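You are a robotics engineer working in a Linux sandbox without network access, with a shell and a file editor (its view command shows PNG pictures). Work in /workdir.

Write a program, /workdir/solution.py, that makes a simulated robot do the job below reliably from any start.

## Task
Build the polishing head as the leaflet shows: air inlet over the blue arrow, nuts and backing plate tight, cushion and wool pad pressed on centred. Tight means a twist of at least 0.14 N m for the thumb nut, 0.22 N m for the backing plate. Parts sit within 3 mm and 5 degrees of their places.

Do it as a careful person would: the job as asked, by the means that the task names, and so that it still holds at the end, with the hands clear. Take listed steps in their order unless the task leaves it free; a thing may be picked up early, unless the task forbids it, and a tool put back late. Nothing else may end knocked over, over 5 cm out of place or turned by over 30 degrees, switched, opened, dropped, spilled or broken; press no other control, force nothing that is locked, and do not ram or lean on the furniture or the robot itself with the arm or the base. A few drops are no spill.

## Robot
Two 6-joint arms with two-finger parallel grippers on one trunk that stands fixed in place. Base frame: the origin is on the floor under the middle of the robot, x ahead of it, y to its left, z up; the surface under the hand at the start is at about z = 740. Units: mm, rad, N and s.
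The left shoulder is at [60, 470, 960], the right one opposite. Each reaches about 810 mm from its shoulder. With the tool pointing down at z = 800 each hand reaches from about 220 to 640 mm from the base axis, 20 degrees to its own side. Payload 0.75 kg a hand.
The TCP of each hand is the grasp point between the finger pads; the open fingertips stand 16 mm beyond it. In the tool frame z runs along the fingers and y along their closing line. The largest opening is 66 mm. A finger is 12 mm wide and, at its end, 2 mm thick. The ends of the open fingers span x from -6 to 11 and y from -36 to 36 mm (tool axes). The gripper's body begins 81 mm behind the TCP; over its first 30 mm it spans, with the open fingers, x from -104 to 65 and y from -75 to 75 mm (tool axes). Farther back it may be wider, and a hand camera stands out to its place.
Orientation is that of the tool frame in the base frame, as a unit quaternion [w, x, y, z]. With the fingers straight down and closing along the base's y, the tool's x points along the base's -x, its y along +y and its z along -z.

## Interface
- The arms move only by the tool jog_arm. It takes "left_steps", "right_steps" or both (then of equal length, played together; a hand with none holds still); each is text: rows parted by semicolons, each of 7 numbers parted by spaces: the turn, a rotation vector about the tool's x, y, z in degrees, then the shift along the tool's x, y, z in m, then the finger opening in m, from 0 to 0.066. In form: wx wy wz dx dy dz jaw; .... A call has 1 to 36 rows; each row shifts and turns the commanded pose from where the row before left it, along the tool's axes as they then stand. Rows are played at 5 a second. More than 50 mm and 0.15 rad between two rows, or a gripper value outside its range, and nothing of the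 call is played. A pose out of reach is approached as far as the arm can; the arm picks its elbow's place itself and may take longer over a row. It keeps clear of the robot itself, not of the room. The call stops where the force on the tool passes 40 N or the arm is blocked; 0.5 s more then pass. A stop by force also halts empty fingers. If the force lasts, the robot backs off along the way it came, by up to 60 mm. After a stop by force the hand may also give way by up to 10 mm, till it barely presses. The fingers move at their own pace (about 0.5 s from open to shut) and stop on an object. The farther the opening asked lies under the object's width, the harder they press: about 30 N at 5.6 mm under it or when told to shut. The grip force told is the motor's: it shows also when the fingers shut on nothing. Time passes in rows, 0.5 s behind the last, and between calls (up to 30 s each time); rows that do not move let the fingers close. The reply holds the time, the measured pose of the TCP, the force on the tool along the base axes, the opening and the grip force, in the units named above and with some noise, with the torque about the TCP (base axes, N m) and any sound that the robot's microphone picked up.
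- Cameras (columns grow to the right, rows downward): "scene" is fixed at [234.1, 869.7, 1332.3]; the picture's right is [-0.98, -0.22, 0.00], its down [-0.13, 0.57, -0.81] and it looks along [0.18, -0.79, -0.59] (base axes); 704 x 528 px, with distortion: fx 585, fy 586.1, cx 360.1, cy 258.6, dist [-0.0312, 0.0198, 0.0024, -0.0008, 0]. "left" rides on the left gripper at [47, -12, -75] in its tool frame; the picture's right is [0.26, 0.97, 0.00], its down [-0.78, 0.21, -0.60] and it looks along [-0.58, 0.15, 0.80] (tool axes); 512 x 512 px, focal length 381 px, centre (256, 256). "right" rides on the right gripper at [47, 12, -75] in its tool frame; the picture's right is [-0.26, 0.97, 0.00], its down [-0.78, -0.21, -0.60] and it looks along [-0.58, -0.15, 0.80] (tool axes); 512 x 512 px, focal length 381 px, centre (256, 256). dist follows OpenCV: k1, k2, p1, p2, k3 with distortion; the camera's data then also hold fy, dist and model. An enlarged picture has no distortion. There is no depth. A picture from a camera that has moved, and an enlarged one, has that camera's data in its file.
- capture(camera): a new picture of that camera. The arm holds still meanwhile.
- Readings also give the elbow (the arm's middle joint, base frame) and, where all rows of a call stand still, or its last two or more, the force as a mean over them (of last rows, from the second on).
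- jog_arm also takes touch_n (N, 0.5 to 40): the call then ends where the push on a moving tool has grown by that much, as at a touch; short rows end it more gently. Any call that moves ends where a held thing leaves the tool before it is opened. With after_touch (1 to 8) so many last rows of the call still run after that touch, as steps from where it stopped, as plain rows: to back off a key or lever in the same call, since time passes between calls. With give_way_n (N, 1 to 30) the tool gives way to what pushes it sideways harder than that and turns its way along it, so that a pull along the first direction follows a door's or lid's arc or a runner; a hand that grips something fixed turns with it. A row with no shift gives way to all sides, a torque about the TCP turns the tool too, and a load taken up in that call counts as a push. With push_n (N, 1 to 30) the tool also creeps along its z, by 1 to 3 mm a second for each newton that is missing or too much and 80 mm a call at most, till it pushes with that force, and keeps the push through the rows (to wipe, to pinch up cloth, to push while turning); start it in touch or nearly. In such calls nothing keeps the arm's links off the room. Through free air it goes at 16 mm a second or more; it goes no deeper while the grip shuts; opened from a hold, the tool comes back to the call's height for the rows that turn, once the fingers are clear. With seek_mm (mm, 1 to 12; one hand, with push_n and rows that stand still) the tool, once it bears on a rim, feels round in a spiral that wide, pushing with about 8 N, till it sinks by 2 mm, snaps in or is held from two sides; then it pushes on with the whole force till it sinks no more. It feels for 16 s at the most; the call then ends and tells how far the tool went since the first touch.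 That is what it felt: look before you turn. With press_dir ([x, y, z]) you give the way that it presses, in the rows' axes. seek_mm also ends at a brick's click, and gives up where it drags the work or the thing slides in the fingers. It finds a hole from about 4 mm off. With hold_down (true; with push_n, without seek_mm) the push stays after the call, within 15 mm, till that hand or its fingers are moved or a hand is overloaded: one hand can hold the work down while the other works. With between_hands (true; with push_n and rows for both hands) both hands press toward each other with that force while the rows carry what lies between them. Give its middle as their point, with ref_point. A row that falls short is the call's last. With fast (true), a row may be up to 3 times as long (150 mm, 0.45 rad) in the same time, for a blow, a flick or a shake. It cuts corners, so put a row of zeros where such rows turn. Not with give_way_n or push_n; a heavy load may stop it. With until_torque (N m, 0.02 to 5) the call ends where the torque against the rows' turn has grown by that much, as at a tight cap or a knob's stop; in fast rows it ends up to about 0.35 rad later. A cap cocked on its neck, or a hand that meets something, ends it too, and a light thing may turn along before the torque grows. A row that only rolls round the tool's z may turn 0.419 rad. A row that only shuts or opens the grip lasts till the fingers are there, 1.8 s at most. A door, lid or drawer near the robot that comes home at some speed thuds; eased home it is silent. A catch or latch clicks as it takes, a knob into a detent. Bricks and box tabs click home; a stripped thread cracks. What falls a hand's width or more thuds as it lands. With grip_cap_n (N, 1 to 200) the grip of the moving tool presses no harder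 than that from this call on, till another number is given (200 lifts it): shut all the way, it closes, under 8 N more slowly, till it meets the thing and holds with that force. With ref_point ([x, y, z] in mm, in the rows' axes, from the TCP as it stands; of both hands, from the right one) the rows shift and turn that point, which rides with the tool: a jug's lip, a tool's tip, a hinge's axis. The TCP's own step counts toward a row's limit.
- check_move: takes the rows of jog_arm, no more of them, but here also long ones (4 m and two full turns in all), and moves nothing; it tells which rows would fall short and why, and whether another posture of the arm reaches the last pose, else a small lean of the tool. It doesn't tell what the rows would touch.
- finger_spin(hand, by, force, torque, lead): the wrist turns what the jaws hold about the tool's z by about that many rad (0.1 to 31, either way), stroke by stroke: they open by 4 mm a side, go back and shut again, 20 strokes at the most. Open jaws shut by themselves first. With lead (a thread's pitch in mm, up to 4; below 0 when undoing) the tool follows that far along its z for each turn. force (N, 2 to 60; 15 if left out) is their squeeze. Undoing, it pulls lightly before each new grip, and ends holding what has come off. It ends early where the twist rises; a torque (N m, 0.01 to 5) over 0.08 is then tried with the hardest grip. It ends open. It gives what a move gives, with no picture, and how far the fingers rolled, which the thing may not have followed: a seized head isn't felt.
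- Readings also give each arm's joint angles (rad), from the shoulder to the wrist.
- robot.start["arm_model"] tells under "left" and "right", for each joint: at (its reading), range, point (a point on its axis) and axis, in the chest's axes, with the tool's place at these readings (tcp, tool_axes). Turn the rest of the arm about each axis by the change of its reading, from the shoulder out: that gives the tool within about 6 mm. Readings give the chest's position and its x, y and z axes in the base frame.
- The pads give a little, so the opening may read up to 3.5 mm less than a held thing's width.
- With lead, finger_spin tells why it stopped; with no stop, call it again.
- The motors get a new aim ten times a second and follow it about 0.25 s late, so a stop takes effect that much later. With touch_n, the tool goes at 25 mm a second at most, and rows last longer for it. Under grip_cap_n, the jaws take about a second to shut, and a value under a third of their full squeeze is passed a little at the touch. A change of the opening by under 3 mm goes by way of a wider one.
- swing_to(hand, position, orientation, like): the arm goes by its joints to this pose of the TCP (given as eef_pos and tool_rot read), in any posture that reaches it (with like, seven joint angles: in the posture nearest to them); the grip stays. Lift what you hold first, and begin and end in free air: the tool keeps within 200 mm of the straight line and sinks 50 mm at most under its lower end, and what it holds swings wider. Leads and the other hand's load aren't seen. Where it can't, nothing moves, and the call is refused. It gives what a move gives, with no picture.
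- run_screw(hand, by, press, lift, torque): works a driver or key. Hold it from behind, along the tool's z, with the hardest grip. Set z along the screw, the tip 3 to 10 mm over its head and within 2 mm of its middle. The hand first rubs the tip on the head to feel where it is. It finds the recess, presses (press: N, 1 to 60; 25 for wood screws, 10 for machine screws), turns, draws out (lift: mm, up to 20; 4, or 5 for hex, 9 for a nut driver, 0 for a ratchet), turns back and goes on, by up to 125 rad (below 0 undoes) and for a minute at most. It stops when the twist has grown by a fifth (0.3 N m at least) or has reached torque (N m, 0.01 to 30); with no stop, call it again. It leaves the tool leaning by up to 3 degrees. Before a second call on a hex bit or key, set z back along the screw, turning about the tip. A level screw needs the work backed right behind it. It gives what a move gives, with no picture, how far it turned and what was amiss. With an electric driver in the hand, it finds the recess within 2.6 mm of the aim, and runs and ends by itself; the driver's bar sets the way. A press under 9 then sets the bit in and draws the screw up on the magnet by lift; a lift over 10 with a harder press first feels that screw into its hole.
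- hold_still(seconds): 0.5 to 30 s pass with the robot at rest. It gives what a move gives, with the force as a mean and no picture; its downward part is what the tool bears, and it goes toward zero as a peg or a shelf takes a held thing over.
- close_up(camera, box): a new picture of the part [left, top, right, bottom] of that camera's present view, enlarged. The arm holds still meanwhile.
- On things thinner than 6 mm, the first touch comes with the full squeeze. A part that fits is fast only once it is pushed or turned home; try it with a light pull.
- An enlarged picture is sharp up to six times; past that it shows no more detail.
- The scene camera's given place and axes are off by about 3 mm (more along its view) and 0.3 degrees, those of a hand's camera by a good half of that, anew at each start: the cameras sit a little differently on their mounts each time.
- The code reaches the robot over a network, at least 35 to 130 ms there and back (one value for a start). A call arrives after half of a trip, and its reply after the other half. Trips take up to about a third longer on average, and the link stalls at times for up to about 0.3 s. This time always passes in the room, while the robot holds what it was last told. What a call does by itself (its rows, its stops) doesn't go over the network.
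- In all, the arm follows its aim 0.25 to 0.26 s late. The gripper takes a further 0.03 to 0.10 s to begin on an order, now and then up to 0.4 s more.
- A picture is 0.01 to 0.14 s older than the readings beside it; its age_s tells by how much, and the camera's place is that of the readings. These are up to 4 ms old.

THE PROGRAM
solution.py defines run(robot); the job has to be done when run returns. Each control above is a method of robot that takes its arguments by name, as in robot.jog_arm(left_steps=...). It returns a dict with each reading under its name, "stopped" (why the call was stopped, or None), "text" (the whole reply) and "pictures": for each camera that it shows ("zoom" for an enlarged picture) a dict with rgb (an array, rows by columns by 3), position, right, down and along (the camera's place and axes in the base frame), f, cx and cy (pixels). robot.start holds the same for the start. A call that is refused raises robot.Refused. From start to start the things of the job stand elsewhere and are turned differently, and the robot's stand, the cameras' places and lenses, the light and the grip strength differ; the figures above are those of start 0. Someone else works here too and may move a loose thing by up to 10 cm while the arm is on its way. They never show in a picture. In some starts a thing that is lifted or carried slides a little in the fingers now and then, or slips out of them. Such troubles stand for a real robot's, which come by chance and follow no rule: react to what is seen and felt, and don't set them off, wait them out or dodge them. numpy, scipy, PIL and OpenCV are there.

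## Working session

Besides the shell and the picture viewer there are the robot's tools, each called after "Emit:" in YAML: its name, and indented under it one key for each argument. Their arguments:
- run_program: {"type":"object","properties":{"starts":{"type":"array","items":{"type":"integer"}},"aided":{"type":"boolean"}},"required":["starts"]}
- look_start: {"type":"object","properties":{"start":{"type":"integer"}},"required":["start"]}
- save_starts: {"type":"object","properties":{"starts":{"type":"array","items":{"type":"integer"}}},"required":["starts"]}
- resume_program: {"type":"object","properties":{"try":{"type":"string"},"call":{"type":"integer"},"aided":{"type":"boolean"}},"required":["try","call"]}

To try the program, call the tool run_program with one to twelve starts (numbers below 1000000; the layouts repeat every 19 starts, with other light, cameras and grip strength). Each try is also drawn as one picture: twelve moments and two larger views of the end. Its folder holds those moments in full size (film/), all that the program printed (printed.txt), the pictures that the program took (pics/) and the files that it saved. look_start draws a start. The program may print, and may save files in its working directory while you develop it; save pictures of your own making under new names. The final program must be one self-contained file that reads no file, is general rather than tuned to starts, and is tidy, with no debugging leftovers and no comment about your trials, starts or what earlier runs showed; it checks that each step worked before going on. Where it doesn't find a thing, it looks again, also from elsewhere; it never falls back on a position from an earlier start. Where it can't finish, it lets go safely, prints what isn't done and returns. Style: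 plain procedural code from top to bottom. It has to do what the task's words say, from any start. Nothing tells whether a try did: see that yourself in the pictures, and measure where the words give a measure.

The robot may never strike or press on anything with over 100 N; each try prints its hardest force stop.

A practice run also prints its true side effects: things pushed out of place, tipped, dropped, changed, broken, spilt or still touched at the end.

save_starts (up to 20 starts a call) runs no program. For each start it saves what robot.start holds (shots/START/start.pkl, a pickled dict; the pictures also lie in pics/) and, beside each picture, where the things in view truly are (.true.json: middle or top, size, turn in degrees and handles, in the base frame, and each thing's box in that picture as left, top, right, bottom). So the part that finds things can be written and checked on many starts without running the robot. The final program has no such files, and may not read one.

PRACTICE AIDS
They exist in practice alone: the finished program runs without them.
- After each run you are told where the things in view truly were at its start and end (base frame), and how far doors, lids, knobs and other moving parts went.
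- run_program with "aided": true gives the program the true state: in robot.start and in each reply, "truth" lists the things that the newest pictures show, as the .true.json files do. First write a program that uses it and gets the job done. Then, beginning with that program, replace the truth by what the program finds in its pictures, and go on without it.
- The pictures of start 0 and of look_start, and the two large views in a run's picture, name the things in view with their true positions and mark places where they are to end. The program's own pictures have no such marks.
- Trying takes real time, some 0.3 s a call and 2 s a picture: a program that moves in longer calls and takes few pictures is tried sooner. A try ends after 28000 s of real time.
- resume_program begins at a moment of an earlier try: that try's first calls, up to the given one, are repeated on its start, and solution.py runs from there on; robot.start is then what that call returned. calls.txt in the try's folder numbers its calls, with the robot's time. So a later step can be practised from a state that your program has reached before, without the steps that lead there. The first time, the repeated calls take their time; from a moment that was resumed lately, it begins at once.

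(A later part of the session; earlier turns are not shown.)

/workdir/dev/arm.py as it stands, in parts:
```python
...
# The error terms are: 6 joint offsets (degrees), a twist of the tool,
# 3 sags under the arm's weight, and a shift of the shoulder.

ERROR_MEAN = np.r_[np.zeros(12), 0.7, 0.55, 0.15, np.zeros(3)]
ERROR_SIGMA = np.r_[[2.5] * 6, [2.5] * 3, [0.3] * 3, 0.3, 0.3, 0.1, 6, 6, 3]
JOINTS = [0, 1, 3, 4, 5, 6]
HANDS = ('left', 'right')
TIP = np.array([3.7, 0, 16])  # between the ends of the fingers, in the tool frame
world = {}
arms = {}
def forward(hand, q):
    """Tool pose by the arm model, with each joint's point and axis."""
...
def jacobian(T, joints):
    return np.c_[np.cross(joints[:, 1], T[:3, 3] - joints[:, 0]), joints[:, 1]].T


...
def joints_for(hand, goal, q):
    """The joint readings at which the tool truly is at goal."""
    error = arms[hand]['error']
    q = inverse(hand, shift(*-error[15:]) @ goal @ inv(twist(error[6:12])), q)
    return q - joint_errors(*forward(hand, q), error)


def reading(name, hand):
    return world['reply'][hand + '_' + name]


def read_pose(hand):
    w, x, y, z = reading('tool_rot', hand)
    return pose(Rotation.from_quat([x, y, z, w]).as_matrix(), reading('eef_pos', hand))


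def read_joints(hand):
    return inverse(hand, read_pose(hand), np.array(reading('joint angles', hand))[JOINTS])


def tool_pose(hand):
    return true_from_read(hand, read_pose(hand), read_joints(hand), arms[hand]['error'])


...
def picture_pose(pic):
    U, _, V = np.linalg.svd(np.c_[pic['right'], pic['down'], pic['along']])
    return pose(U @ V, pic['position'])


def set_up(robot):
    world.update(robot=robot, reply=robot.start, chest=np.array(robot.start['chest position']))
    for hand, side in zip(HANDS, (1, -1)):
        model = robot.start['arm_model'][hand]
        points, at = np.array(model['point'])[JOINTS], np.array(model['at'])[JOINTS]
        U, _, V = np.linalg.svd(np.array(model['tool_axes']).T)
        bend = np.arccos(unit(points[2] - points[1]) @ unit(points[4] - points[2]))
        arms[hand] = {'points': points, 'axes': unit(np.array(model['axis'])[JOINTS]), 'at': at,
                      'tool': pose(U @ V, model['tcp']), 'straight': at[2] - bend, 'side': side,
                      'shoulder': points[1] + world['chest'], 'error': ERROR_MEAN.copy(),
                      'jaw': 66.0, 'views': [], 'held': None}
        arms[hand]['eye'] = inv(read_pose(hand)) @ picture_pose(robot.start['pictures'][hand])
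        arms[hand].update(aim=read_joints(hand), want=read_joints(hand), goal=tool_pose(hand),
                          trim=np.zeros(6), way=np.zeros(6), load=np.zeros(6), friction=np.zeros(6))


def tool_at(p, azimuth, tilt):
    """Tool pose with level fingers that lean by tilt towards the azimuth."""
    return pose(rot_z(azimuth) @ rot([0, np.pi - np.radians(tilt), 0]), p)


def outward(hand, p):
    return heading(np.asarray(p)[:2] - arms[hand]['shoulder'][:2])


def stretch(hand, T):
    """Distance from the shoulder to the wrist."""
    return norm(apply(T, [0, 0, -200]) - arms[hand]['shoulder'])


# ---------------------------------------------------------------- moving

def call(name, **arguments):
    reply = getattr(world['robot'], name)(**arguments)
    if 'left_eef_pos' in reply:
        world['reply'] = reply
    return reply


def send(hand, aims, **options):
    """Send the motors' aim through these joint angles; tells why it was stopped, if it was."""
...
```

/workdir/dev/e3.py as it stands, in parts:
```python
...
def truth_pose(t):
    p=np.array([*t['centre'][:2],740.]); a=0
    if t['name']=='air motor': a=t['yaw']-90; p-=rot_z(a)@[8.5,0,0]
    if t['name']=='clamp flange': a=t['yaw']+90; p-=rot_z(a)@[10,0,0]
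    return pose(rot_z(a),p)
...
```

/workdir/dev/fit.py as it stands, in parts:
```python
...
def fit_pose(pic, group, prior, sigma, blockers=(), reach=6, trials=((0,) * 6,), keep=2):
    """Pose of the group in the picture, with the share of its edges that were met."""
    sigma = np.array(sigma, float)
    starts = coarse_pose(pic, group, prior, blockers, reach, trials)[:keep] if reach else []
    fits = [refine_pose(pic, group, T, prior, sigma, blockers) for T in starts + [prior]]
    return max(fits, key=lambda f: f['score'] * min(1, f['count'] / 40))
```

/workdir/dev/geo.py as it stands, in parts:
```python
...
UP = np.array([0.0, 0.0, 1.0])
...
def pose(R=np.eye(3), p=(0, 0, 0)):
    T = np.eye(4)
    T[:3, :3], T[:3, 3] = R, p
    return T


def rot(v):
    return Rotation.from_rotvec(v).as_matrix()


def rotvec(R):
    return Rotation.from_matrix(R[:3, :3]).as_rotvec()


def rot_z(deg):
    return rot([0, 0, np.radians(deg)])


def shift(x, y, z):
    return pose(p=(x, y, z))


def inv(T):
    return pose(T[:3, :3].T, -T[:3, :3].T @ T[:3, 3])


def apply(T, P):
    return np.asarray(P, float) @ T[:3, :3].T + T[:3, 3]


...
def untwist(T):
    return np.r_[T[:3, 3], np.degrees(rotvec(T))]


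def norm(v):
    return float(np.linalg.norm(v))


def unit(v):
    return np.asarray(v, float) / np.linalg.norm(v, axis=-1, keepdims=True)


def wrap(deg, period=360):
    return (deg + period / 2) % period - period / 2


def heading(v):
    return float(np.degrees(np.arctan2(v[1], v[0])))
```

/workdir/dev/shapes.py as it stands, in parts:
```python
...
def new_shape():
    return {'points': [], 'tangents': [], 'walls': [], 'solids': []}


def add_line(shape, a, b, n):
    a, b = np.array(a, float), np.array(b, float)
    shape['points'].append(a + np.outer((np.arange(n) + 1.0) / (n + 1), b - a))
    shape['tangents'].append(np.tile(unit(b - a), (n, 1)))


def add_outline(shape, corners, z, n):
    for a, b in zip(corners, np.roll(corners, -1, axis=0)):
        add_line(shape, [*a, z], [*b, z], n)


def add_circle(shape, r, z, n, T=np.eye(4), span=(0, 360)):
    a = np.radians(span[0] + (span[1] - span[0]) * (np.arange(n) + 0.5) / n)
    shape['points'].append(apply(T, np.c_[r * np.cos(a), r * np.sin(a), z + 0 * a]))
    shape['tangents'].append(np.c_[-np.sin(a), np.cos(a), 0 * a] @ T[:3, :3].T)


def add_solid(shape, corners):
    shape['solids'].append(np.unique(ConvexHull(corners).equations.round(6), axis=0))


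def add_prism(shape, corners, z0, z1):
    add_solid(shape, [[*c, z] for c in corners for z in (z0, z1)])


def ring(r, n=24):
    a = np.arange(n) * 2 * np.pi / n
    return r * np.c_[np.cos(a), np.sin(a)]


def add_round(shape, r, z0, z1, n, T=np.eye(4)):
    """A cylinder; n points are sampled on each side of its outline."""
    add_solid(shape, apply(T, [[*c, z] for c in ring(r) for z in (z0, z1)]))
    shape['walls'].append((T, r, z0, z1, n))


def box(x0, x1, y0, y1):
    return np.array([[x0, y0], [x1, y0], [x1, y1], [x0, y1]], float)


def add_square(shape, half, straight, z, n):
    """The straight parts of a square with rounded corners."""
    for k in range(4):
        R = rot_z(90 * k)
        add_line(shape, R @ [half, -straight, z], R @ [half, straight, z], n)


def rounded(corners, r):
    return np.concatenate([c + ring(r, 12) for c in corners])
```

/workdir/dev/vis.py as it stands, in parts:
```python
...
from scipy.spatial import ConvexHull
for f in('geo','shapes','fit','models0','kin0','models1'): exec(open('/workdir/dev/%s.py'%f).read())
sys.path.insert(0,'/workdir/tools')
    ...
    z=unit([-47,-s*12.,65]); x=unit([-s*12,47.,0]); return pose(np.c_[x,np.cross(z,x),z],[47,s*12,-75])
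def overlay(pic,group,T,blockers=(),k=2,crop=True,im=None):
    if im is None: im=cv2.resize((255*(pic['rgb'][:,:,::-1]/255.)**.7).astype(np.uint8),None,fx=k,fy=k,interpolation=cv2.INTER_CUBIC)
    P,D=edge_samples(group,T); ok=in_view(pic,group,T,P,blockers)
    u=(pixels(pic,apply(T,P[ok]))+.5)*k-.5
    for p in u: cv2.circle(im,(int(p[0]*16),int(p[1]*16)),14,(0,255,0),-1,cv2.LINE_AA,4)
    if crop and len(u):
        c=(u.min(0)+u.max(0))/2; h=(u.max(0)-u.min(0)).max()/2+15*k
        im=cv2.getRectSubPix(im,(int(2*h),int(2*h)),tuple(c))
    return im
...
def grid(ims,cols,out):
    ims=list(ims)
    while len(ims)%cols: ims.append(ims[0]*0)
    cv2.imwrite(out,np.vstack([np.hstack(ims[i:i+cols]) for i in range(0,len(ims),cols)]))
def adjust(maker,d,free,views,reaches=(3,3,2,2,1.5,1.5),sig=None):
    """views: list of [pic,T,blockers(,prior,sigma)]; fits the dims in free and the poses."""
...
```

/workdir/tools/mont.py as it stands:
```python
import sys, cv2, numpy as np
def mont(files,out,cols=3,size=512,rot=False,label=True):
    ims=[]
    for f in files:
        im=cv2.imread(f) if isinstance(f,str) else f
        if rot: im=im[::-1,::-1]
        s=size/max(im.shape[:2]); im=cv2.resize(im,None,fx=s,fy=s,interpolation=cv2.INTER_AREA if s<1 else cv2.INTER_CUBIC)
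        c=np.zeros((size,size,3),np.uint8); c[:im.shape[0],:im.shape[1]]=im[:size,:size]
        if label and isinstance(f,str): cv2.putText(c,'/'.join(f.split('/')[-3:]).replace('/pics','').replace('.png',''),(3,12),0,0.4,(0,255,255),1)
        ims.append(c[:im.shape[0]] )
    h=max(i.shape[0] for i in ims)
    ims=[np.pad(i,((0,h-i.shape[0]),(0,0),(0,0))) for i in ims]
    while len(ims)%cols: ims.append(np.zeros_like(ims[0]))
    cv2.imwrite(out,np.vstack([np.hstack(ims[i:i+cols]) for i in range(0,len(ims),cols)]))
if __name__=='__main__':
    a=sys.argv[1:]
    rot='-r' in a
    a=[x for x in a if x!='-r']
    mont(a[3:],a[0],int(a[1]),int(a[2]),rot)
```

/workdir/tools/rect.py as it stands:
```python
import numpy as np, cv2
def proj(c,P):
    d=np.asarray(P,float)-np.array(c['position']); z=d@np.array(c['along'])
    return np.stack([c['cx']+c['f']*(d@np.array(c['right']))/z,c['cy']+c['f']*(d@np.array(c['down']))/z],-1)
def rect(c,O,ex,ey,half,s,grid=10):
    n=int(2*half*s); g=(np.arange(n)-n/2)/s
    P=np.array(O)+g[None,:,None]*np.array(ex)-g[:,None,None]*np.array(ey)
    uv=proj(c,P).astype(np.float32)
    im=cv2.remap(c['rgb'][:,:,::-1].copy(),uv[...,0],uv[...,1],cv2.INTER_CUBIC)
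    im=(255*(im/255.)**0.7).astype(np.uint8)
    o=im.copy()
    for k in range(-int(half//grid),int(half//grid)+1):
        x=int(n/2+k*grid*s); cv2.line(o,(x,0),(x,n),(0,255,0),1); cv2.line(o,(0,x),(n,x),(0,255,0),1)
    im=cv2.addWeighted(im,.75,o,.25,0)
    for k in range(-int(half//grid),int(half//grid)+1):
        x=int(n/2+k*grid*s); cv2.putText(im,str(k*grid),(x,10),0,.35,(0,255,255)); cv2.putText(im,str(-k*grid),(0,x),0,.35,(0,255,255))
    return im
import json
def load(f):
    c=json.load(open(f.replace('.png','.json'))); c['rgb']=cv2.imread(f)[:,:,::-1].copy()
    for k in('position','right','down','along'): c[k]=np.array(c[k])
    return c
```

View /tmp/pad1.png

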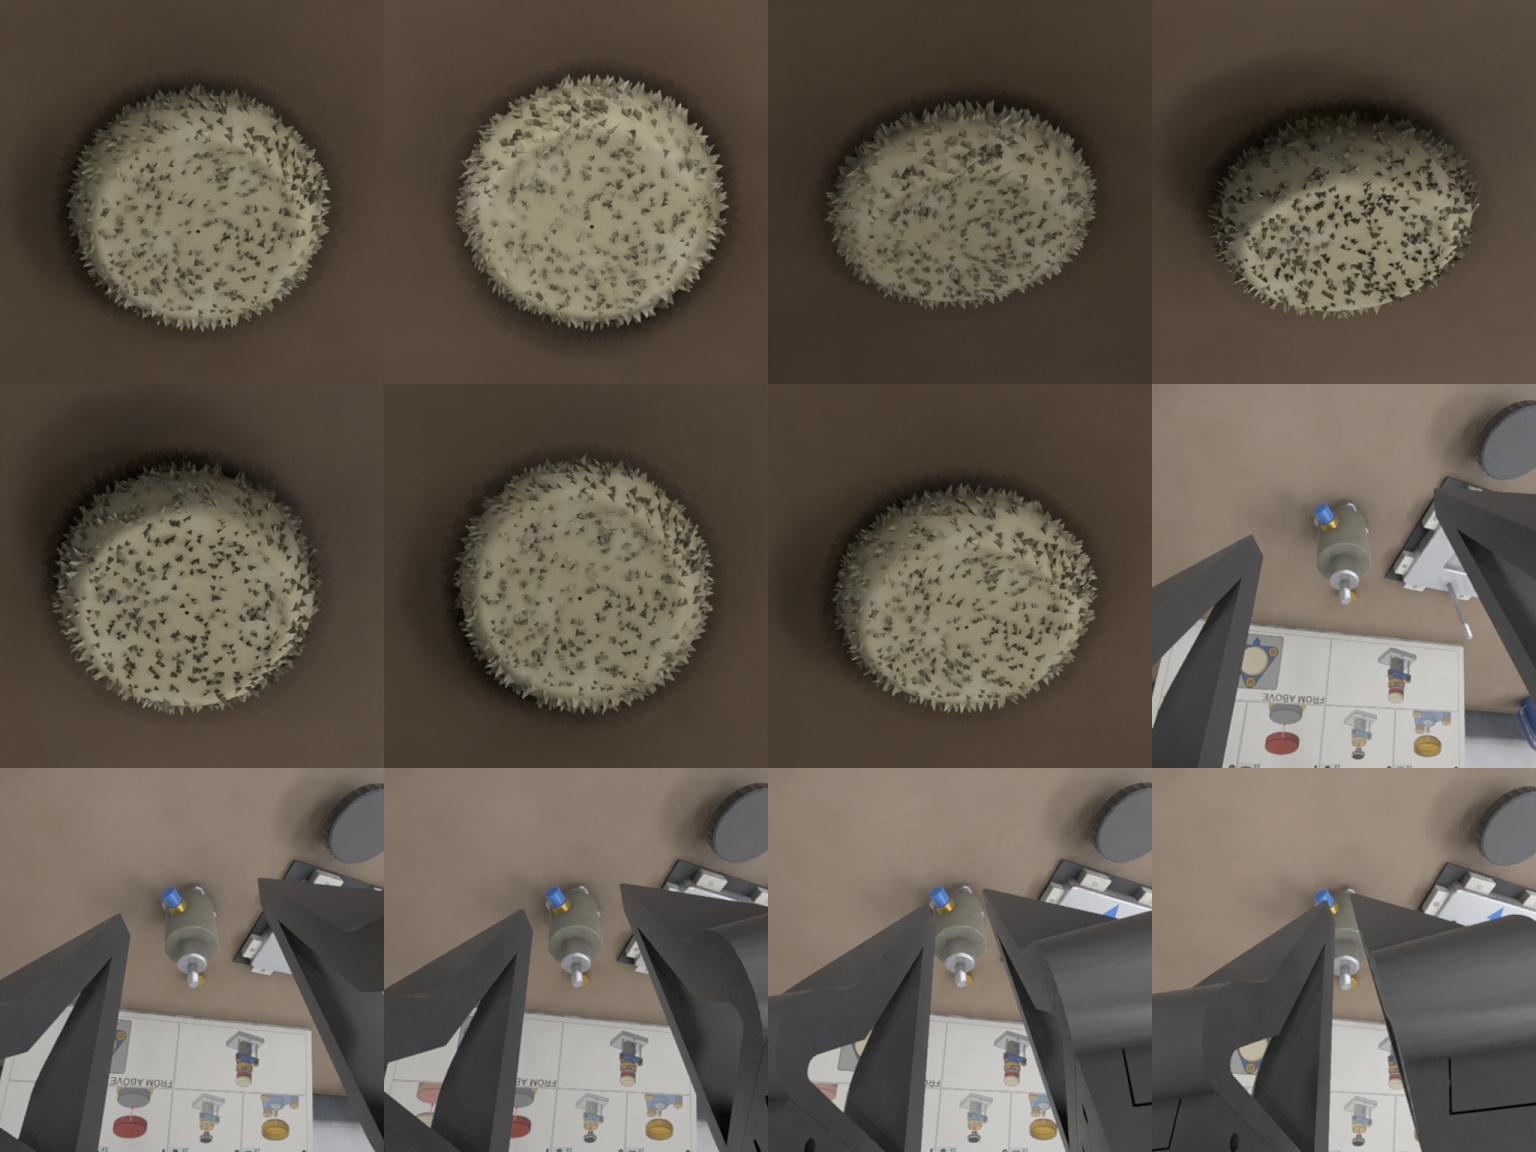

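```bash
cd /workdir/dev; cat > models.py <<'E'

# ---------------------------------------------------------------- the things
# Each has its origin under its axis, with z up. The flange's x points away from
# the arrow, the motor's along the inlet and the clamp's to a hole.

STUDS = ring(40, 3)
FLANGE_TOP, STUD_TOP = 17.3, 87.0


def flange_shape():
    s = new_shape()
    add_prism(s, rounded(box(-47, 47, -47, 47), 5), 4, 16.7)
    add_square(s, 51.5, 46, FLANGE_TOP, 16)
    add_square(s, 52.1, 46, 16.7, 16)
    add_square(s, 20.6, 17, FLANGE_TOP, 8)
    add_outline(s, [[-48.6, 0], [-33.1, -7.8], [-33.1, 7.8]], FLANGE_TOP, 8)
    add_prism(s, box(-64.6, 64.6, -64.6, 64.6), 0, 4)
    add_square(s, 64.6, 64.6, 4, 14)
    add_square(s, 64.6, 64.6, 0, 14)
    for k in range(4):
        R = rot_z(90 * k)
        for y0, y1 in ((19, 44.1), (-44.1, -19)):
            block = box(53.2, 64, y0, y1) @ R[:2, :2].T
            add_prism(s, block, 4, 13.4)
            add_outline(s, block, 13.4, 4)
            add_outline(s, block, 4, 3)
            add_circle(s, 2.9, 13.5, 8, pose(p=R @ [58.3, (y0 + y1) / 2, 0]))
    for stud in STUDS:
        add_round(s, 2.9, FLANGE_TOP, STUD_TOP - 1, 12, shift(*stud, 0))
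        add_circle(s, 2.9, STUD_TOP - 1, 8, shift(*stud, 0))
    return s


def motor_shape():
    s = new_shape()
    add_prism(s, rounded(box(-15.9, 15.9, -15.9, 15.9), 3), 0, 6.1)
    add_square(s, 18.9, 15, 0.3, 8)
    add_square(s, 18.6, 15, 6.1, 12)
    add_round(s, 22.45, 6.1, 57.7, 20)
    add_circle(s, 22.45, 57.7, 48)
    add_round(s, 11.5, 57.7, 76.5, 8)
    add_circle(s, 11.5, 57.7, 24)
    add_circle(s, 11.5, 76.5, 32)
    add_round(s, 3.95, 77.5, 96.2, 8)
    add_circle(s, 3, 97, 12)
    inlet = pose(rot([0, np.pi / 2, 0]), [0, 0, 29.9])
    add_round(s, 7.1, 21, 28, 3, inlet)
    add_circle(s, 7.1, 28, 16, inlet)
    add_round(s, 5.95, 28, 39.85, 8, inlet)
    add_circle(s, 5.95, 39.85, 20, inlet)
    return s


def clamp_shape():
    s = new_shape()
    add_prism(s, rounded(STUDS, 10.15), 0, 6)
    for k in range(3):
        R = rot_z(120 * k)
        corner = pose(R) @ shift(40, 0, 0)
        for z, r in ((0, 10.55), (6, 9.95)):
            add_line(s, R @ [-20 - r, -34.6, z], R @ [-20 - r, 34.6, z], 22)
            add_circle(s, r - 0.15, z, 8, corner, (-60, 60))
        add_circle(s, 3.65, 6, 12, corner)
    add_round(s, 16.75, 6, 18.9, 4)
    add_circle(s, 16.75, 6, 32)
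    add_circle(s, 16.45, 18.9, 40)
    add_circle(s, 11.85, 18.9, 32)
    return s


def turned_shape(walls, circles):
    """A round thing, from walls (r, from z, to z, samples) and circles (r, z, samples)."""
    s = new_shape()
    for wall in walls:
        add_round(s, *wall)
    for circle in circles:
        add_circle(s, *circle)
    return s


def finger_edges(jaw):
    """The edges of the fingers that the hand's camera sees well."""
    s = new_shape()
    for side in (1, -1):
        y = jaw / 2 - 0.15
        far, near = [-1.45, side * y, 16], [8.9, side * y, 16]
        far_root, near_root = [-18.35, side * (y + 4.56), -32], [22.35, side * (y + 4.56), -32]
        add_line(s, far, near, 12)
        add_line(s, far, far_root, 24)
        add_line(s, near, near_root, 24)
        add_line(s, near, [8.9, side * (y + 2), 16], 4)
        add_solid(s, [[x, y + side * out, z] for out, corners in ((0, (far, near, far_root, near_root)),
                      (2, (far, near)), (30, (far_root, near_root))) for x, y, z in corners])
    return s


def finger_bulk(jaw):
    """All that the fingers may hide."""
    s = new_shape()
    for side in (1, -1):
        tip = [(x, y, 16.5) for x in (-2, 9.5) for y in (-0.3, 3)]
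        knee = [(x, y, -32) for x in (-19, 23) for y in (4, 42)]
        root = [(x, y, -75) for x in (-30, 30) for y in (8, 50)]
        for corners in (tip + knee, knee + root):
            add_solid(s, [[x, side * (jaw / 2 + y), z] for x, y, z in corners])
    return s


SHAPES = {
    'flange': flange_shape(),
    'motor': motor_shape(),
    'clamp': clamp_shape(),
    'nut': turned_shape([(9.9, 4, 13.3, 10)], [(9.2, 14, 40), (9.9, 4, 40), (3.3, 14, 20)]),
    'guard': turned_shape([(29, 5, 17, 5)], [(29, 17, 64), (26.4, 17, 64), (29, 5, 64)]),
    'plate': turned_shape([(25.7, 18.8, 29.3, 6), (10.5, 0, 18.8, 6)], [(25, 30, 72), (25.7, 18.8, 72), (10.5, 0, 24)]),
    'cushion': turned_shape([(26, 1.1, 11.45, 6)], [(25.45, 12, 72), (26, 1.1, 72)]),
    'pad': turned_shape([(28, 4, 14, 6)], [(28, 14, 72), (28, 4, 72)]),
}
E
cat > /tmp/a.py <<'E'
exec(open('/workdir/dev/vis.py').read())
exec(open('/workdir/dev/models.py').read())
def padm(d): return turned_shape([(d['r'],d['z0'],d['z1'],6)],[(d['r1'],d['z1'],72),(d['r0'],d['z0'],72)])
V=[]
for r in ('006_start2','006_start15'):
    D=pickle.load(open('/workdir/runs/%s/data.pkl'%r,'rb'))
    for d in D:
        if 'pad' in d[0]:
            pic=dict(d[1]); s=pic['f']/norm(d[2][:3,3]); k=int(s*2.5)|1
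            pic['rgb']=cv2.medianBlur(pic['rgb'],k|1); V.append([pic,d[2],[],d[2],[.6,.6,.4,.3,.3,.3]])
    for d in D:
        if d[0]=='finger':
            f=fit_pose(d[1],[(finger_edges(d[2]),np.eye(4))],inv(d[4]),[3,3,3,.3,.3,.3],reach=4)
            print(r,d[2],'%.2f'%f['score'],untwist(d[4]@f['pose']))
d=adjust(padm,dict(r=28,r1=27,r0=28,z0=4,z1=15),['r','r1','r0','z0','z1'],V,reaches=(10,8,8,6,6,5,5,4))
ims=[]
for v in V:
    f=fit_pose(v[0],[(padm(d),np.eye(4))],v[3]@shift(2,-2,0),[8,8,.5,.3,.3,.1],reach=6)
    print('%.2f'%f['score'],untwist(inv(v[3])@f['pose']))
    ims.append(cv2.resize(overlay(v[0],[(padm(d),np.eye(4))],f['pose']),(384,384),interpolation=cv2.INTER_AREA))
grid(ims,4,'/tmp/pad2.png')
E
python3 /tmp/a.py
```

```text
006_start2 66.0 0.75 [-1.74  1.02  2.09  0.02 -0.13 -0.07]
006_start2 50.1 0.69 [-1.66  1.    2.36  0.06 -0.28 -0.07]
006_start2 35.0 0.65 [-1.32  1.05  2.02  0.06 -0.27 -0.06]
006_start2 20.1 0.53 [-1.17  1.05  2.13  0.05 -0.14 -0.02]
006_start2 8.1 0.69 [ 0.09  1.23  0.75  0.   -0.05 -0.31]
006_start15 65.9 0.72 [ 1.61 -1.22 -1.27 -0.09  0.03  0.23]
006_start15 49.9 0.74 [ 1.73 -1.31 -1.23 -0.16 -0.07  0.07]
006_start15 35.1 0.70 [ 1.78 -1.3  -0.8  -0.16 -0.24  0.07]
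006_start15 20.0 0.60 [ 2.29 -1.36 -1.13 -0.24 -0.19  0.14]
006_start15 8.0 0.61 [ 2.37 -1.31 -1.74  0.17 -0.03  0.23]
{'r': 27.96, 'r1': 27.53, 'r0': 28.04, 'z0': 4.97, 'z1': 14.48}
0.29 [-0.27  0.96  0.23  0.01 -0.05  0.  ]
0.31 [ 2.24  1.17 -0.19  0.03  0.04  0.  ]
0.28 [ 1.56  0.23 -0.19  0.07  0.06  0.  ]
0.13 [ 2.8  -2.04  0.1   0.05 -0.03 -0.  ]
0.23 [ 0.3  -2.5  -0.03  0.05  0.   -0.  ]
0.38 [ 0.47  1.    0.2  -0.03 -0.05 -0.  ]
0.25 [-0.55  0.49  0.09 -0.01 -0.04 -0.  ]
0.27 [ 0.12 -0.54 -0.09  0.01 -0.08  0.  ]
```

```bash
cd /workdir/dev; cp arm.py arm_old.py; python3 - <<'E'
s=open('arm.py').read()
a=s.index("def set_up(robot):"); 
head=s[:a]
head=head.replace("ERROR_SIGMA = np.r_[[2.5] * 6, [2.5] * 3, [0.3] * 3, 0.3, 0.3, 0.1, 6, 6, 3]","ERROR_SIGMA = np.r_[[2.5] * 6, [1.0] * 3, [0.3] * 3, 0.3, 0.3, 0.1, 6, 6, 3]")
body='''def set_up(robot):
    world.update(robot=robot, reply=robot.start, chest=np.array(robot.start['chest position']))
    for hand, side in zip(HANDS, (1, -1)):
        model = robot.start['arm_model'][hand]
        points, at = np.array(model['point'])[JOINTS], np.array(model['at'])[JOINTS]
        U, _, V = np.linalg.svd(np.array(model['tool_axes']).T)
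        bend = np.arccos(unit(points[2] - points[1]) @ unit(points[4] - points[2]))
        arm = arms[hand] = {
            'points': points, 'axes': unit(np.array(model['axis'])[JOINTS]), 'at': at,
            'tool': pose(U @ V, model['tcp']), 'straight': at[2] - bend, 'side': side,
            'shoulder': points[1] + world['chest'], 'error': ERROR_MEAN.copy(), 'views': [],
            'jaw': 66.0, 'friction': np.zeros(6), 'bias': np.zeros(6)}
        arm['eye'] = inv(read_pose(hand)) @ picture_pose(robot.start['pictures'][hand])
        start_afresh(hand)


def start_afresh(hand):
    """Take the arm's present pose as its aim."""
    q = read_joints(hand)
    arms[hand].update(aim=q, want=q, goal=tool_pose(hand), trim=np.zeros(6), way=np.zeros(6))


def tool_at(p, azimuth, tilt):
    """Tool pose with its tip at p and level fingers that lean by tilt towards the azimuth."""
    return pose(rot_z(azimuth) @ rot([0, np.pi - np.radians(tilt), 0]), p) @ shift(*-TIP)


def outward(hand, p):
    return heading(np.asarray(p)[:2] - arms[hand]['shoulder'][:2])


def stretch(hand, T):
    return norm(apply(T, WRIST) - arms[hand]['shoulder'])


def within_reach(hand, T, most=590):
    """The pose T, drawn in towards the shoulder if the arm would be too straight."""
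    out = apply(T, WRIST) - arms[hand]['shoulder']
    excess = norm(out[:2]) - np.sqrt(most ** 2 - out[2] ** 2)
    return shift(*-max(excess, 0) * unit(out[:2]), 0) @ T


# ---------------------------------------------------------------- moving
# The joints trail their aim by their friction, so the aim leads the wanted angle
# by that much; what error is left is trimmed out from the readings.

def call(name, **arguments):
    reply = getattr(world['robot'], name)(**arguments)
    if 'left_eef_pos' in reply:
        world['reply'] = reply
    return reply


def send(hand, aims, **options):
    """Send the motors' aim through these joint angles."""
    arm, rows = arms[hand], []
    for q in aims:
        whole = untwist(inv(forward(hand, arm['aim'])[0]) @ forward(hand, q)[0])
        parts = int(max(norm(whole[:3]) / 42, norm(whole[3:]) / 7.5)) + 1
        for q in np.linspace(arm['aim'], q, parts + 1)[1:]:
            step = untwist(inv(forward(hand, arm['aim'])[0]) @ forward(hand, q)[0])
            rows.append(' '.join('%.6f' % v for v in (*step[3:], *step[:3] / 1000, arm['jaw'] / 1000)))
            arm['aim'] = q
    for first in range(0, len(rows), 36):
        stopped = call('jog_arm', **{hand + '_steps': ';'.join(rows[first:first + 36])}, **options)['stopped']
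        if stopped:
            start_afresh(hand)
            return stopped
    return None


def friction_scale(hand, q):
    lever = norm(forward(hand, q)[0][:2, 3] - arms[hand]['shoulder'][:2]) / 550
    return np.array([1, min(1.1, 0.25 + 0.75 * lever), 1, 1, 1, 1])


def aim_for(hand, q):
    arm = arms[hand]
    return q + arm['bias'] + arm['trim'] + arm['way'] * arm['friction'] * friction_scale(hand, q)


def follow(hand, poses, jaw=None, **options):
    arm, aims = arms[hand], []
    arm['jaw'] = arm['jaw'] if jaw is None else float(np.clip(jaw, 0, 66))
    for T in poses:
        q = joints_for(hand, within_reach(hand, T, 597), arm['want'])
        arm['way'] = np.where(np.abs(q - arm['want']) > 0.001, np.sign(q - arm['want']), arm['way'])
        arm.update(want=q, goal=T)
        aims.append(aim_for(hand, q))
    return send(hand, aims, **options)


def between(A, B, step):
    turn = rotvec(B[:3, :3] @ A[:3, :3].T)
    n = int(max(norm(B[:3, 3] - A[:3, 3]) / step, norm(turn) / min(0.11, step / 150))) + 1
    return [pose(rot(turn * k / n) @ A[:3, :3], A[:3, 3] + (B[:3, 3] - A[:3, 3]) * k / n)
            for k in range(1, n + 1)]


def move(hand, goal, jaw=None, step=20, **options):
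    """A straight move that slows down at its end."""
    poses = [arms[hand]['goal']] + between(arms[hand]['goal'], goal, step)
    return follow(hand, poses[1:-1] + between(poses[-2], goal, step / 3), jaw, **options)


def lean_of(hand, T):
    """The tip's place, the tool's azimuth from the outward direction, and its lean."""
    tip, azimuth = apply(T, TIP), heading(T[:3, 1]) - 90
    return tip, wrap(azimuth - outward(hand, tip)), np.degrees(np.arctan2(-T[2, 0], -T[2, 2]))


def travel(hand, goal, height, jaw=None):
    """Go up, across with the tip at least this high, and down to the goal."""
    start = arms[hand]['goal']
    (a, turn_a, tilt_a), (b, turn_b, tilt_b) = lean_of(hand, start), lean_of(hand, goal)
    a[2], b[2] = max(a[2], height), max(b[2], height)
    n = int(max(norm(b - a) / 35, abs(turn_b - turn_a) / 6, abs(tilt_b - tilt_a) / 4)) + 2
    across = []
    for k in np.linspace(0, 1, n):
        tip = a + k * (b - a)
        T = tool_at(tip, outward(hand, tip) + turn_a + k * (turn_b - turn_a), tilt_a + k * (tilt_b - tilt_a))
        across.append(within_reach(hand, T))
    down = [across[-1]] + between(across[-1], goal, 18)
    arms[hand]['trim'] = np.zeros(6)
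    return follow(hand, between(start, across[0], 22) + across[1:] + down[1:-1] + between(down[-2], goal, 6), jaw)


def miss(hand, point=TIP):
    """Shift of a point of the tool (mm) and turn (degrees) still wanted, in base axes."""
    T, goal = tool_pose(hand), arms[hand]['goal']
    return np.r_[apply(goal, point) - apply(T, point), np.degrees(rotvec(goal[:3, :3] @ T[:3, :3].T))]


def trim(hand, point, error):
    """Change the aim to take out this error, sparing the joints that stick most."""
    arm = arms[hand]
    T, joints = forward(hand, read_joints(hand))
    scale = np.array([0.15, 0.15, 0.7, 0.35, 0.35, 0.35])
    J = jacobian(T @ shift(*point), joints) * np.c_[[1, 1, 1, 57.3, 57.3, 57.3]] / scale[:, None]
    freedom = np.array([4, 5, 8, 10, 10, 20]) * 1e-3
    for _ in range(2):
        dq = np.linalg.solve(J.T @ J + np.diag(freedom ** -2.0), J.T @ (error / scale))
        stuck = (dq * arm['way'] < 0) & (np.abs(dq) < 0.3 * arm['friction'])
        freedom[stuck] = 1e-6
    arm['way'] = np.where(np.abs(dq) > 0.0005, np.sign(dq), arm['way'])
    arm['trim'] = np.clip(arm['trim'] + 0.8 * dq, -0.06, 0.06)


def settle(hand, point=TIP, side=0.4, height=1.0, turn=0.8, tries=8):
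    """Work the tool onto its goal in free air."""
    for _ in range(tries):
        error = miss(hand, point)
        if norm(error[:2]) < side and abs(error[2]) < height and norm(error[3:]) < turn:
            return True
        trim(hand, point, error)
        send(hand, [aim_for(hand, arms[hand]['want'])] * 2)
    return False


def measure_friction(hand):
    """Swing each joint to and fro a little and see how far it trails."""
    arm, lags = arms[hand], []
    for way in (-1, 1, -1, 1, -1):
        send(hand, [arm['want'] + way * 0.03 * k for k in (0.2, 0.5, 0.7, 0.85, 1, 1)])
        lags.append(arm['aim'] - read_joints(hand))
    ahead, back = np.mean(lags[1::2], axis=0), np.mean(lags[2::2], axis=0)
    friction = np.maximum(ahead - back, 0) / 2 / friction_scale(hand, arm['want'])
    arm.update(friction=0.85 * friction, bias=(ahead + back) / 2, trim=np.zeros(6), way=np.ones(6))
    follow(hand, [arm['goal']] * 2)


def set_jaw(hand, jaw, **options):
    arms[hand]['jaw'] = float(np.clip(jaw, 0, 66))
    send(hand, [arms[hand]['aim']] * 3, **options)
    return reading('grip_width', hand)
'''
head=head.replace("world = {}","WRIST = np.array([0, 0, -200])\nworld = {}")
open('arm.py','w').write(head+body)
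E
cat > plan.py <<'E'

# ---------------------------------------------------------------- planning the grasps
# width: across the grip; grip: height of the fingertips; floor: what they must stay over;
# turn: the period of its symmetry; solids: upright cylinders (x, y, r, top) that bound it.

KINDS = {
    'motor': dict(width=23.0, grip=64, floor=57.7, height=97, turn=360,
                  solids=[(0, 0, 23, 58), (0, 0, 12, 78), (0, 0, 4, 97), (32, 0, 9, 37)]),
    'clamp': dict(width=33.5, grip=10, floor=6, height=19, turn=120,
                  solids=[(0, 0, 50, 6), (0, 0, 17, 19)]),
    'nut': dict(width=19.8, grip=5.5, floor=0, height=14, turn=0, solids=[(0, 0, 10, 14)]),
    'guard': dict(width=58.0, grip=7.5, floor=0, height=17, turn=0, solids=[(0, 0, 29, 17)]),
    'plate': dict(width=51.4, grip=21.5, floor=16, height=30, turn=0, solids=[(0, 0, 26, 30)]),
    'cushion': dict(width=52.0, grip=4.5, floor=0, height=12, turn=0, solids=[(0, 0, 26, 12)]),
    'pad': dict(width=56.0, grip=7, floor=0, height=18, turn=0, solids=[(0, 0, 29, 18)]),
}
FLANGE_SOLIDS = ([(0, 0, 65, 18)] + [(x, y, 26, 18) for x, y in box(-47, 47, -47, 47)]
                 + [(x, y, 3, STUD_TOP) for x, y in STUDS])
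TILTS = np.array([0, 6, 12, 18, 24, 30, 36, 42, 48])
AZIMUTHS = np.arange(0, 360, 10)


def opening(kind):
    return min(66, KINDS[kind]['width'] + 16)


def grasp_pose(kind, p, azimuth, tilt):
    """Tool pose that grips a thing of this kind standing at p."""
    height = max(KINDS[kind]['grip'], KINDS[kind]['floor'] + 3 + 7 * np.sin(np.radians(tilt)))
    return tool_at(p + height * UP, azimuth, tilt)


def hand_points(jaw):
    """Points on the outside of the fingers and the gripper, in the tool frame."""
    points = []
    for back in (0, 8, 16, 26, 36, 48, 64, 80):
        for x in (-2 - 0.35 * back, 3, 9.5 + 0.28 * back):
            for y in (0.1 * back, 2.5 + min(0.72 * back, 40)):
                points += [[x, side * (jaw / 2 + y), 16 - back] for side in (1, -1)]
    points += [[x, y, -81] for x in (-35, 0, 35) for y in range(-75, 76, 25)]
    points += [[x, y, z] for x in (-104, -70, 65) for y in (-30, 0, 30) for z in (-75, -110)]
    points += [[x, y, -112] for x in (-35, 30) for y in range(-105, 106, 30)]
    points += [[x, y, z] for x, y in ring(48, 8) for z in (-135, -165, -200, -230)]
    return np.array(points, float)


def obstacles(without=None):
    """All things but one as upright cylinders (x, y, r, top)."""
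    things = [(world['flange'], FLANGE_SOLIDS)]
    things += [(part['pose'], KINDS[part['kind']]['solids']) for part in world['parts']
               if part is not without and part['pose'] is not None]
    return np.array([[*apply(T, [x, y, 0])[:2], r, T[2, 3] + top] for T, solids in things for x, y, r, top in solids])


def clearance(points, solids):
    """Least distance of each set of points from the solids; the table counts for the body only."""
    aside = np.linalg.norm(points[..., None, :2] - solids[:, :2], axis=-1) - solids[:, 2]
    above = points[..., None, 2] - solids[:, 3]
    return np.maximum(aside, above).min(axis=(-1, -2))


def grasp_costs(kind, p, solids, jaw, care):
    """What speaks against each grasp (hand, tilt, azimuth) of a thing standing at p."""
    poses = np.array([[grasp_pose(kind, np.zeros(3), 0, tilt)] for tilt in TILTS])
    poses = shift(*p) @ np.array([pose(rot_z(azimuth)) for azimuth in AZIMUTHS]) @ poses
    points = (poses @ np.c_[hand_points(jaw), np.ones(len(hand_points(jaw)))].T).swapaxes(-1, -2)[..., :3]
    near = solids[np.linalg.norm(solids[:, :2] - p[:2], axis=1) - solids[:, 2] < 230]
    room = clearance(points, near) if len(near) else np.full(poses.shape[:2], 99.0)
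    cost = np.maximum(10 - room, 0) ** 2 / 25 + 40 * (room < 0) + care * (TILTS[:, None] / 24) ** 2
    cost = cost + np.maximum(points[..., 0].max(axis=-1) - 660, 0) / 30
    costs = []
    for hand in HANDS:
        reach = np.linalg.norm((poses @ np.r_[WRIST, 1])[..., :3] - arms[hand]['shoulder'], axis=-1)
        turn = np.abs(wrap(AZIMUTHS - outward(hand, p)))
        costs.append(cost + care * (np.maximum(reach - 555, 0) / 15) ** 2 + (turn / 110) ** 2
                     + 500.0 * ((reach > 592) | (reach < 200) | (turn > 150)))
    return np.array(costs)


def free_spots(part, solids):
    """Places on the table, in front of the robot, where the part may be set down."""
    spots = [np.array([x, y, world['table']]) for x in (320, 380, 440) for y in range(-240, 241, 60)]
    radius = max(norm(solid[:2]) + solid[2] for solid in KINDS[part['kind']]['solids'])
    return [spot for spot in spots if clearance(spot[None], solids * [1, 1, 1, 9]) > radius + 20]


def plan_leg(part, seat):
    """The next carry: hand, tilt, azimuth at the pick, turn on the way, and spot (None for the seat)."""
    kind, solids = part['kind'], obstacles(part)
    places = [part['pose'][:3, 3]] + free_spots(part, solids)
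    costs = np.array([grasp_costs(kind, p, solids, opening(kind), 0.3) for p in places]
                     + [grasp_costs(kind, seat[:3, 3], solids, KINDS[kind]['width'] + 6, 1.0)])
    n = len(AZIMUTHS)
    legs = np.array([(costs[:-1, None] + np.roll(costs, -turn, axis=-1)).min(axis=(2, 3, 4))
                     for turn in range(n)]).transpose(1, 2, 0) + 3
    legs[:, 0] = np.inf
    wanted = heading(seat[:3, 0]) - heading(part['pose'][:3, 0])
    left = np.full((len(costs), n), np.inf)  # cost still to come, by place and turn made so far
    left[-1] = np.where(np.abs(wrap(AZIMUTHS - wanted, KINDS[kind]['turn'] or 10)) <= 5, 0, np.inf)
    for _ in range(2):
        left[:-1] = np.array([(legs + np.roll(left, -made, axis=1)).min(axis=(1, 2)) for made in range(n)]).T
    to, turn = np.unravel_index((legs[0] + left).argmin(), left.shape)
    both = costs[0] + np.roll(costs[to], -turn, axis=-1)
    hand, tilt, azimuth = np.unravel_index(both.argmin(), both.shape)
    return dict(hand=HANDS[hand], tilt=TILTS[tilt], azimuth=AZIMUTHS[azimuth], turn=AZIMUTHS[turn],
                spot=places[to] if to < len(places) else None, cost=(legs[0] + left).min())
E
cat > head0.py <<'E'
from scipy.optimize import least_squares
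from scipy.spatial import ConvexHull
import pickle
np.set_printoptions(precision=2,suppress=True,linewidth=200)
E
cat > off.py <<'E'
import sys,json,pickle,glob,time
for f in('geo','head0','shapes','fit','models','arm','plan'): exec(open('/workdir/dev/%s.py'%f).read())
_v=open('/workdir/dev/vis.py').read(); exec(_v[_v.index('def overlay'):])
NAMES={'air motor':'motor','clamp flange':'clamp','thumb nut':'nut','splash guard':'guard','backing plate':'plate','foam cushion':'cushion','small wool pad':'pad'}
def truth_pose(t):
    p=np.array([*t['centre'][:2],740.]); a=0
    if t['name']=='air motor': a=t['yaw']-90; p-=rot_z(a)@[8.5,0,0]
    if t['name']=='clamp flange': a=t['yaw']+90; p-=rot_z(a)@[10,0,0]
    return pose(rot_z(a),p)
def truth_of(s):
    names={}
    for f in glob.glob(f'/workdir/shots/{s}/pics/*.true.json'):
        j=json.load(open(f))
        for t in j if isinstance(j,list) else j.get('things',[]): names[(t['name'],tuple(t['centre'])[:2])]=t
    return list(names.values())
class Fake:
    def __init__(s,n): s.start=pickle.load(open(f'/workdir/shots/{n}/start.pkl','rb'))
E
cat > /tmp/a.py <<'E'
exec(open('/workdir/dev/off.py').read())
for n in range(19):
    set_up(Fake(n)); TR=truth_of(n); F=[t for t in TR if t['name']=='mounting flange'][0]['centre']; W=world['flange']=shift(F[0],F[1],740); world['table']=740
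    world['parts']=[dict(kind=NAMES[t['name']],pose=truth_pose(t)) for t in TR if t['name'] in NAMES]
    seats=[('motor',pose(rot_z(180),[0,0,10])),('clamp',shift(0,0,67.7))]+[('nut',shift(*s,73.7)) for s in STUDS]+[('guard',shift(0,0,87.5)),('plate',shift(0,0,90)),('cushion',shift(0,0,120)),('pad',shift(0,0,132))]
    out=[]; t0=time.time()
    for kind,S in seats:
        part=[p for p in world['parts'] if p['kind']==kind and not p.get('done')][0]; s=kind[:2]
        for _ in range(4):
            l=plan_leg(part,W@S); s+=' %s%d'%(l['hand'][0].upper(),l['tilt'])+('(%.0f)'%l['cost'] if l['cost']>12 else '')
            if l['spot'] is None: break
            part['pose']=pose(rot_z(l['turn'])@part['pose'][:3,:3],l['spot'])
        part.update(pose=W@S,done=True); out.append(s)
    print(n,F[1],' | '.join(out),'%.1fs'%(time.time()-t0))
E
python3 /tmp/a.py
```

```text
0 170.0 mo L12 | cl L6 | nu L6 | nu L12 | nu L0 | gu L0 | pl R0 L0 | cu R18 L0 | pa L30 1.8s
1 -80.0 mo R12 | cl L0 R12 | nu L0 R18 | nu L30 | nu R0 | gu L18 R12 | pl R12 | cu R12 | pa R24 2.2s
2 -80.0 mo R12 | cl L42 | nu R18 | nu L30 | nu R0 | gu L0 R12 | pl R12 | cu R12 | pa R12 1.8s
3 120.0 mo L36 L6 | cl L6 | nu R0 L12 | nu L0 | nu L6 | gu L36 | pl L6 | cu R18 L6 | pa R6 L6 2.5s
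4 170.0 mo L0 | cl L6 | nu L6 | nu L18(50) | nu L12 | gu L12 | pl L0 | cu L36 | pa R0 L0 1.7s
5 20.0 mo L24 | cl L18 | nu R36 | nu R30 | nu R18 | gu L24 | pl R30 | cu R30 | pa L24 1.8s
6 120.0 mo L12 | cl L6 | nu L30 | nu L0 | nu R0 L6 | gu L6 | pl R0 L6 | cu R48 L6 | pa R0 L6 2.7s
7 120.0 mo L0 | cl L6 | nu L12 | nu R18 L0 | nu R42 | gu L12 | pl L12 | cu L30(57) | pa R12 L6 2.1s
8 70.0 mo R42 L12 | cl L18 | nu R0 L18 | nu R0 L0 | nu R30 | gu L12 | pl L12 | cu L12 | pa L18 2.1s
9 120.0 mo L6 | cl L18 | nu L48(62) | nu L12 | nu L6 | gu L6 | pl L18 | cu R30 L6 | pa R0 L6 2.3s
10 120.0 mo L6 | cl L6 | nu R12 L12 | nu L0 | nu R0 L6 | gu L6 | pl R30 L6 | cu R0 L6 | pa R0 L6 2.8s
11 70.0 mo L12 | cl L12 | nu R18 L18 | nu L12 | nu L42(56) | gu L12 | pl L24 | cu R0 L12 | pa R6 L12 2.5s
12 70.0 mo L12 | cl L18 | nu L18 | nu R0 L0 | nu R30 | gu L12 | pl L12 | cu L36 | pa R12 L12 2.4s
13 20.0 mo L24 | cl L18 | nu R42 | nu R0 L12 | nu R18 | gu L24 | pl L24 | cu R30 | pa R30 2.0s
14 70.0 mo L12 | cl L12 | nu L18 | nu R24 L0 | nu R30 | gu L12 | pl R6 L12 | cu R0 L12 | pa R42 2.5s
15 120.0 mo L0 | cl L6 | nu L12 | nu L12 | nu L12 | gu L6 | pl L6 | cu L24 | pa R0 L6 1.5s
16 -80.0 mo L42 R12 | cl L6 R12 | nu R18 | nu R12 | nu R0 | gu L42 | pl L18 R12 | cu R12 | pa R12 1.9s
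17 170.0 mo L0 | cl L6 | nu L6 | nu L30 | nu R18 L0 | gu L18 | pl L12 | cu L30 | pa R0 L0 2.0s
18 170.0 mo L0 | cl L6 | nu R42 L6 | nu R12 L0 | nu R24 L0 | gu L0 | pl L12 | cu L0 | pa R0 L0 1.8s
```

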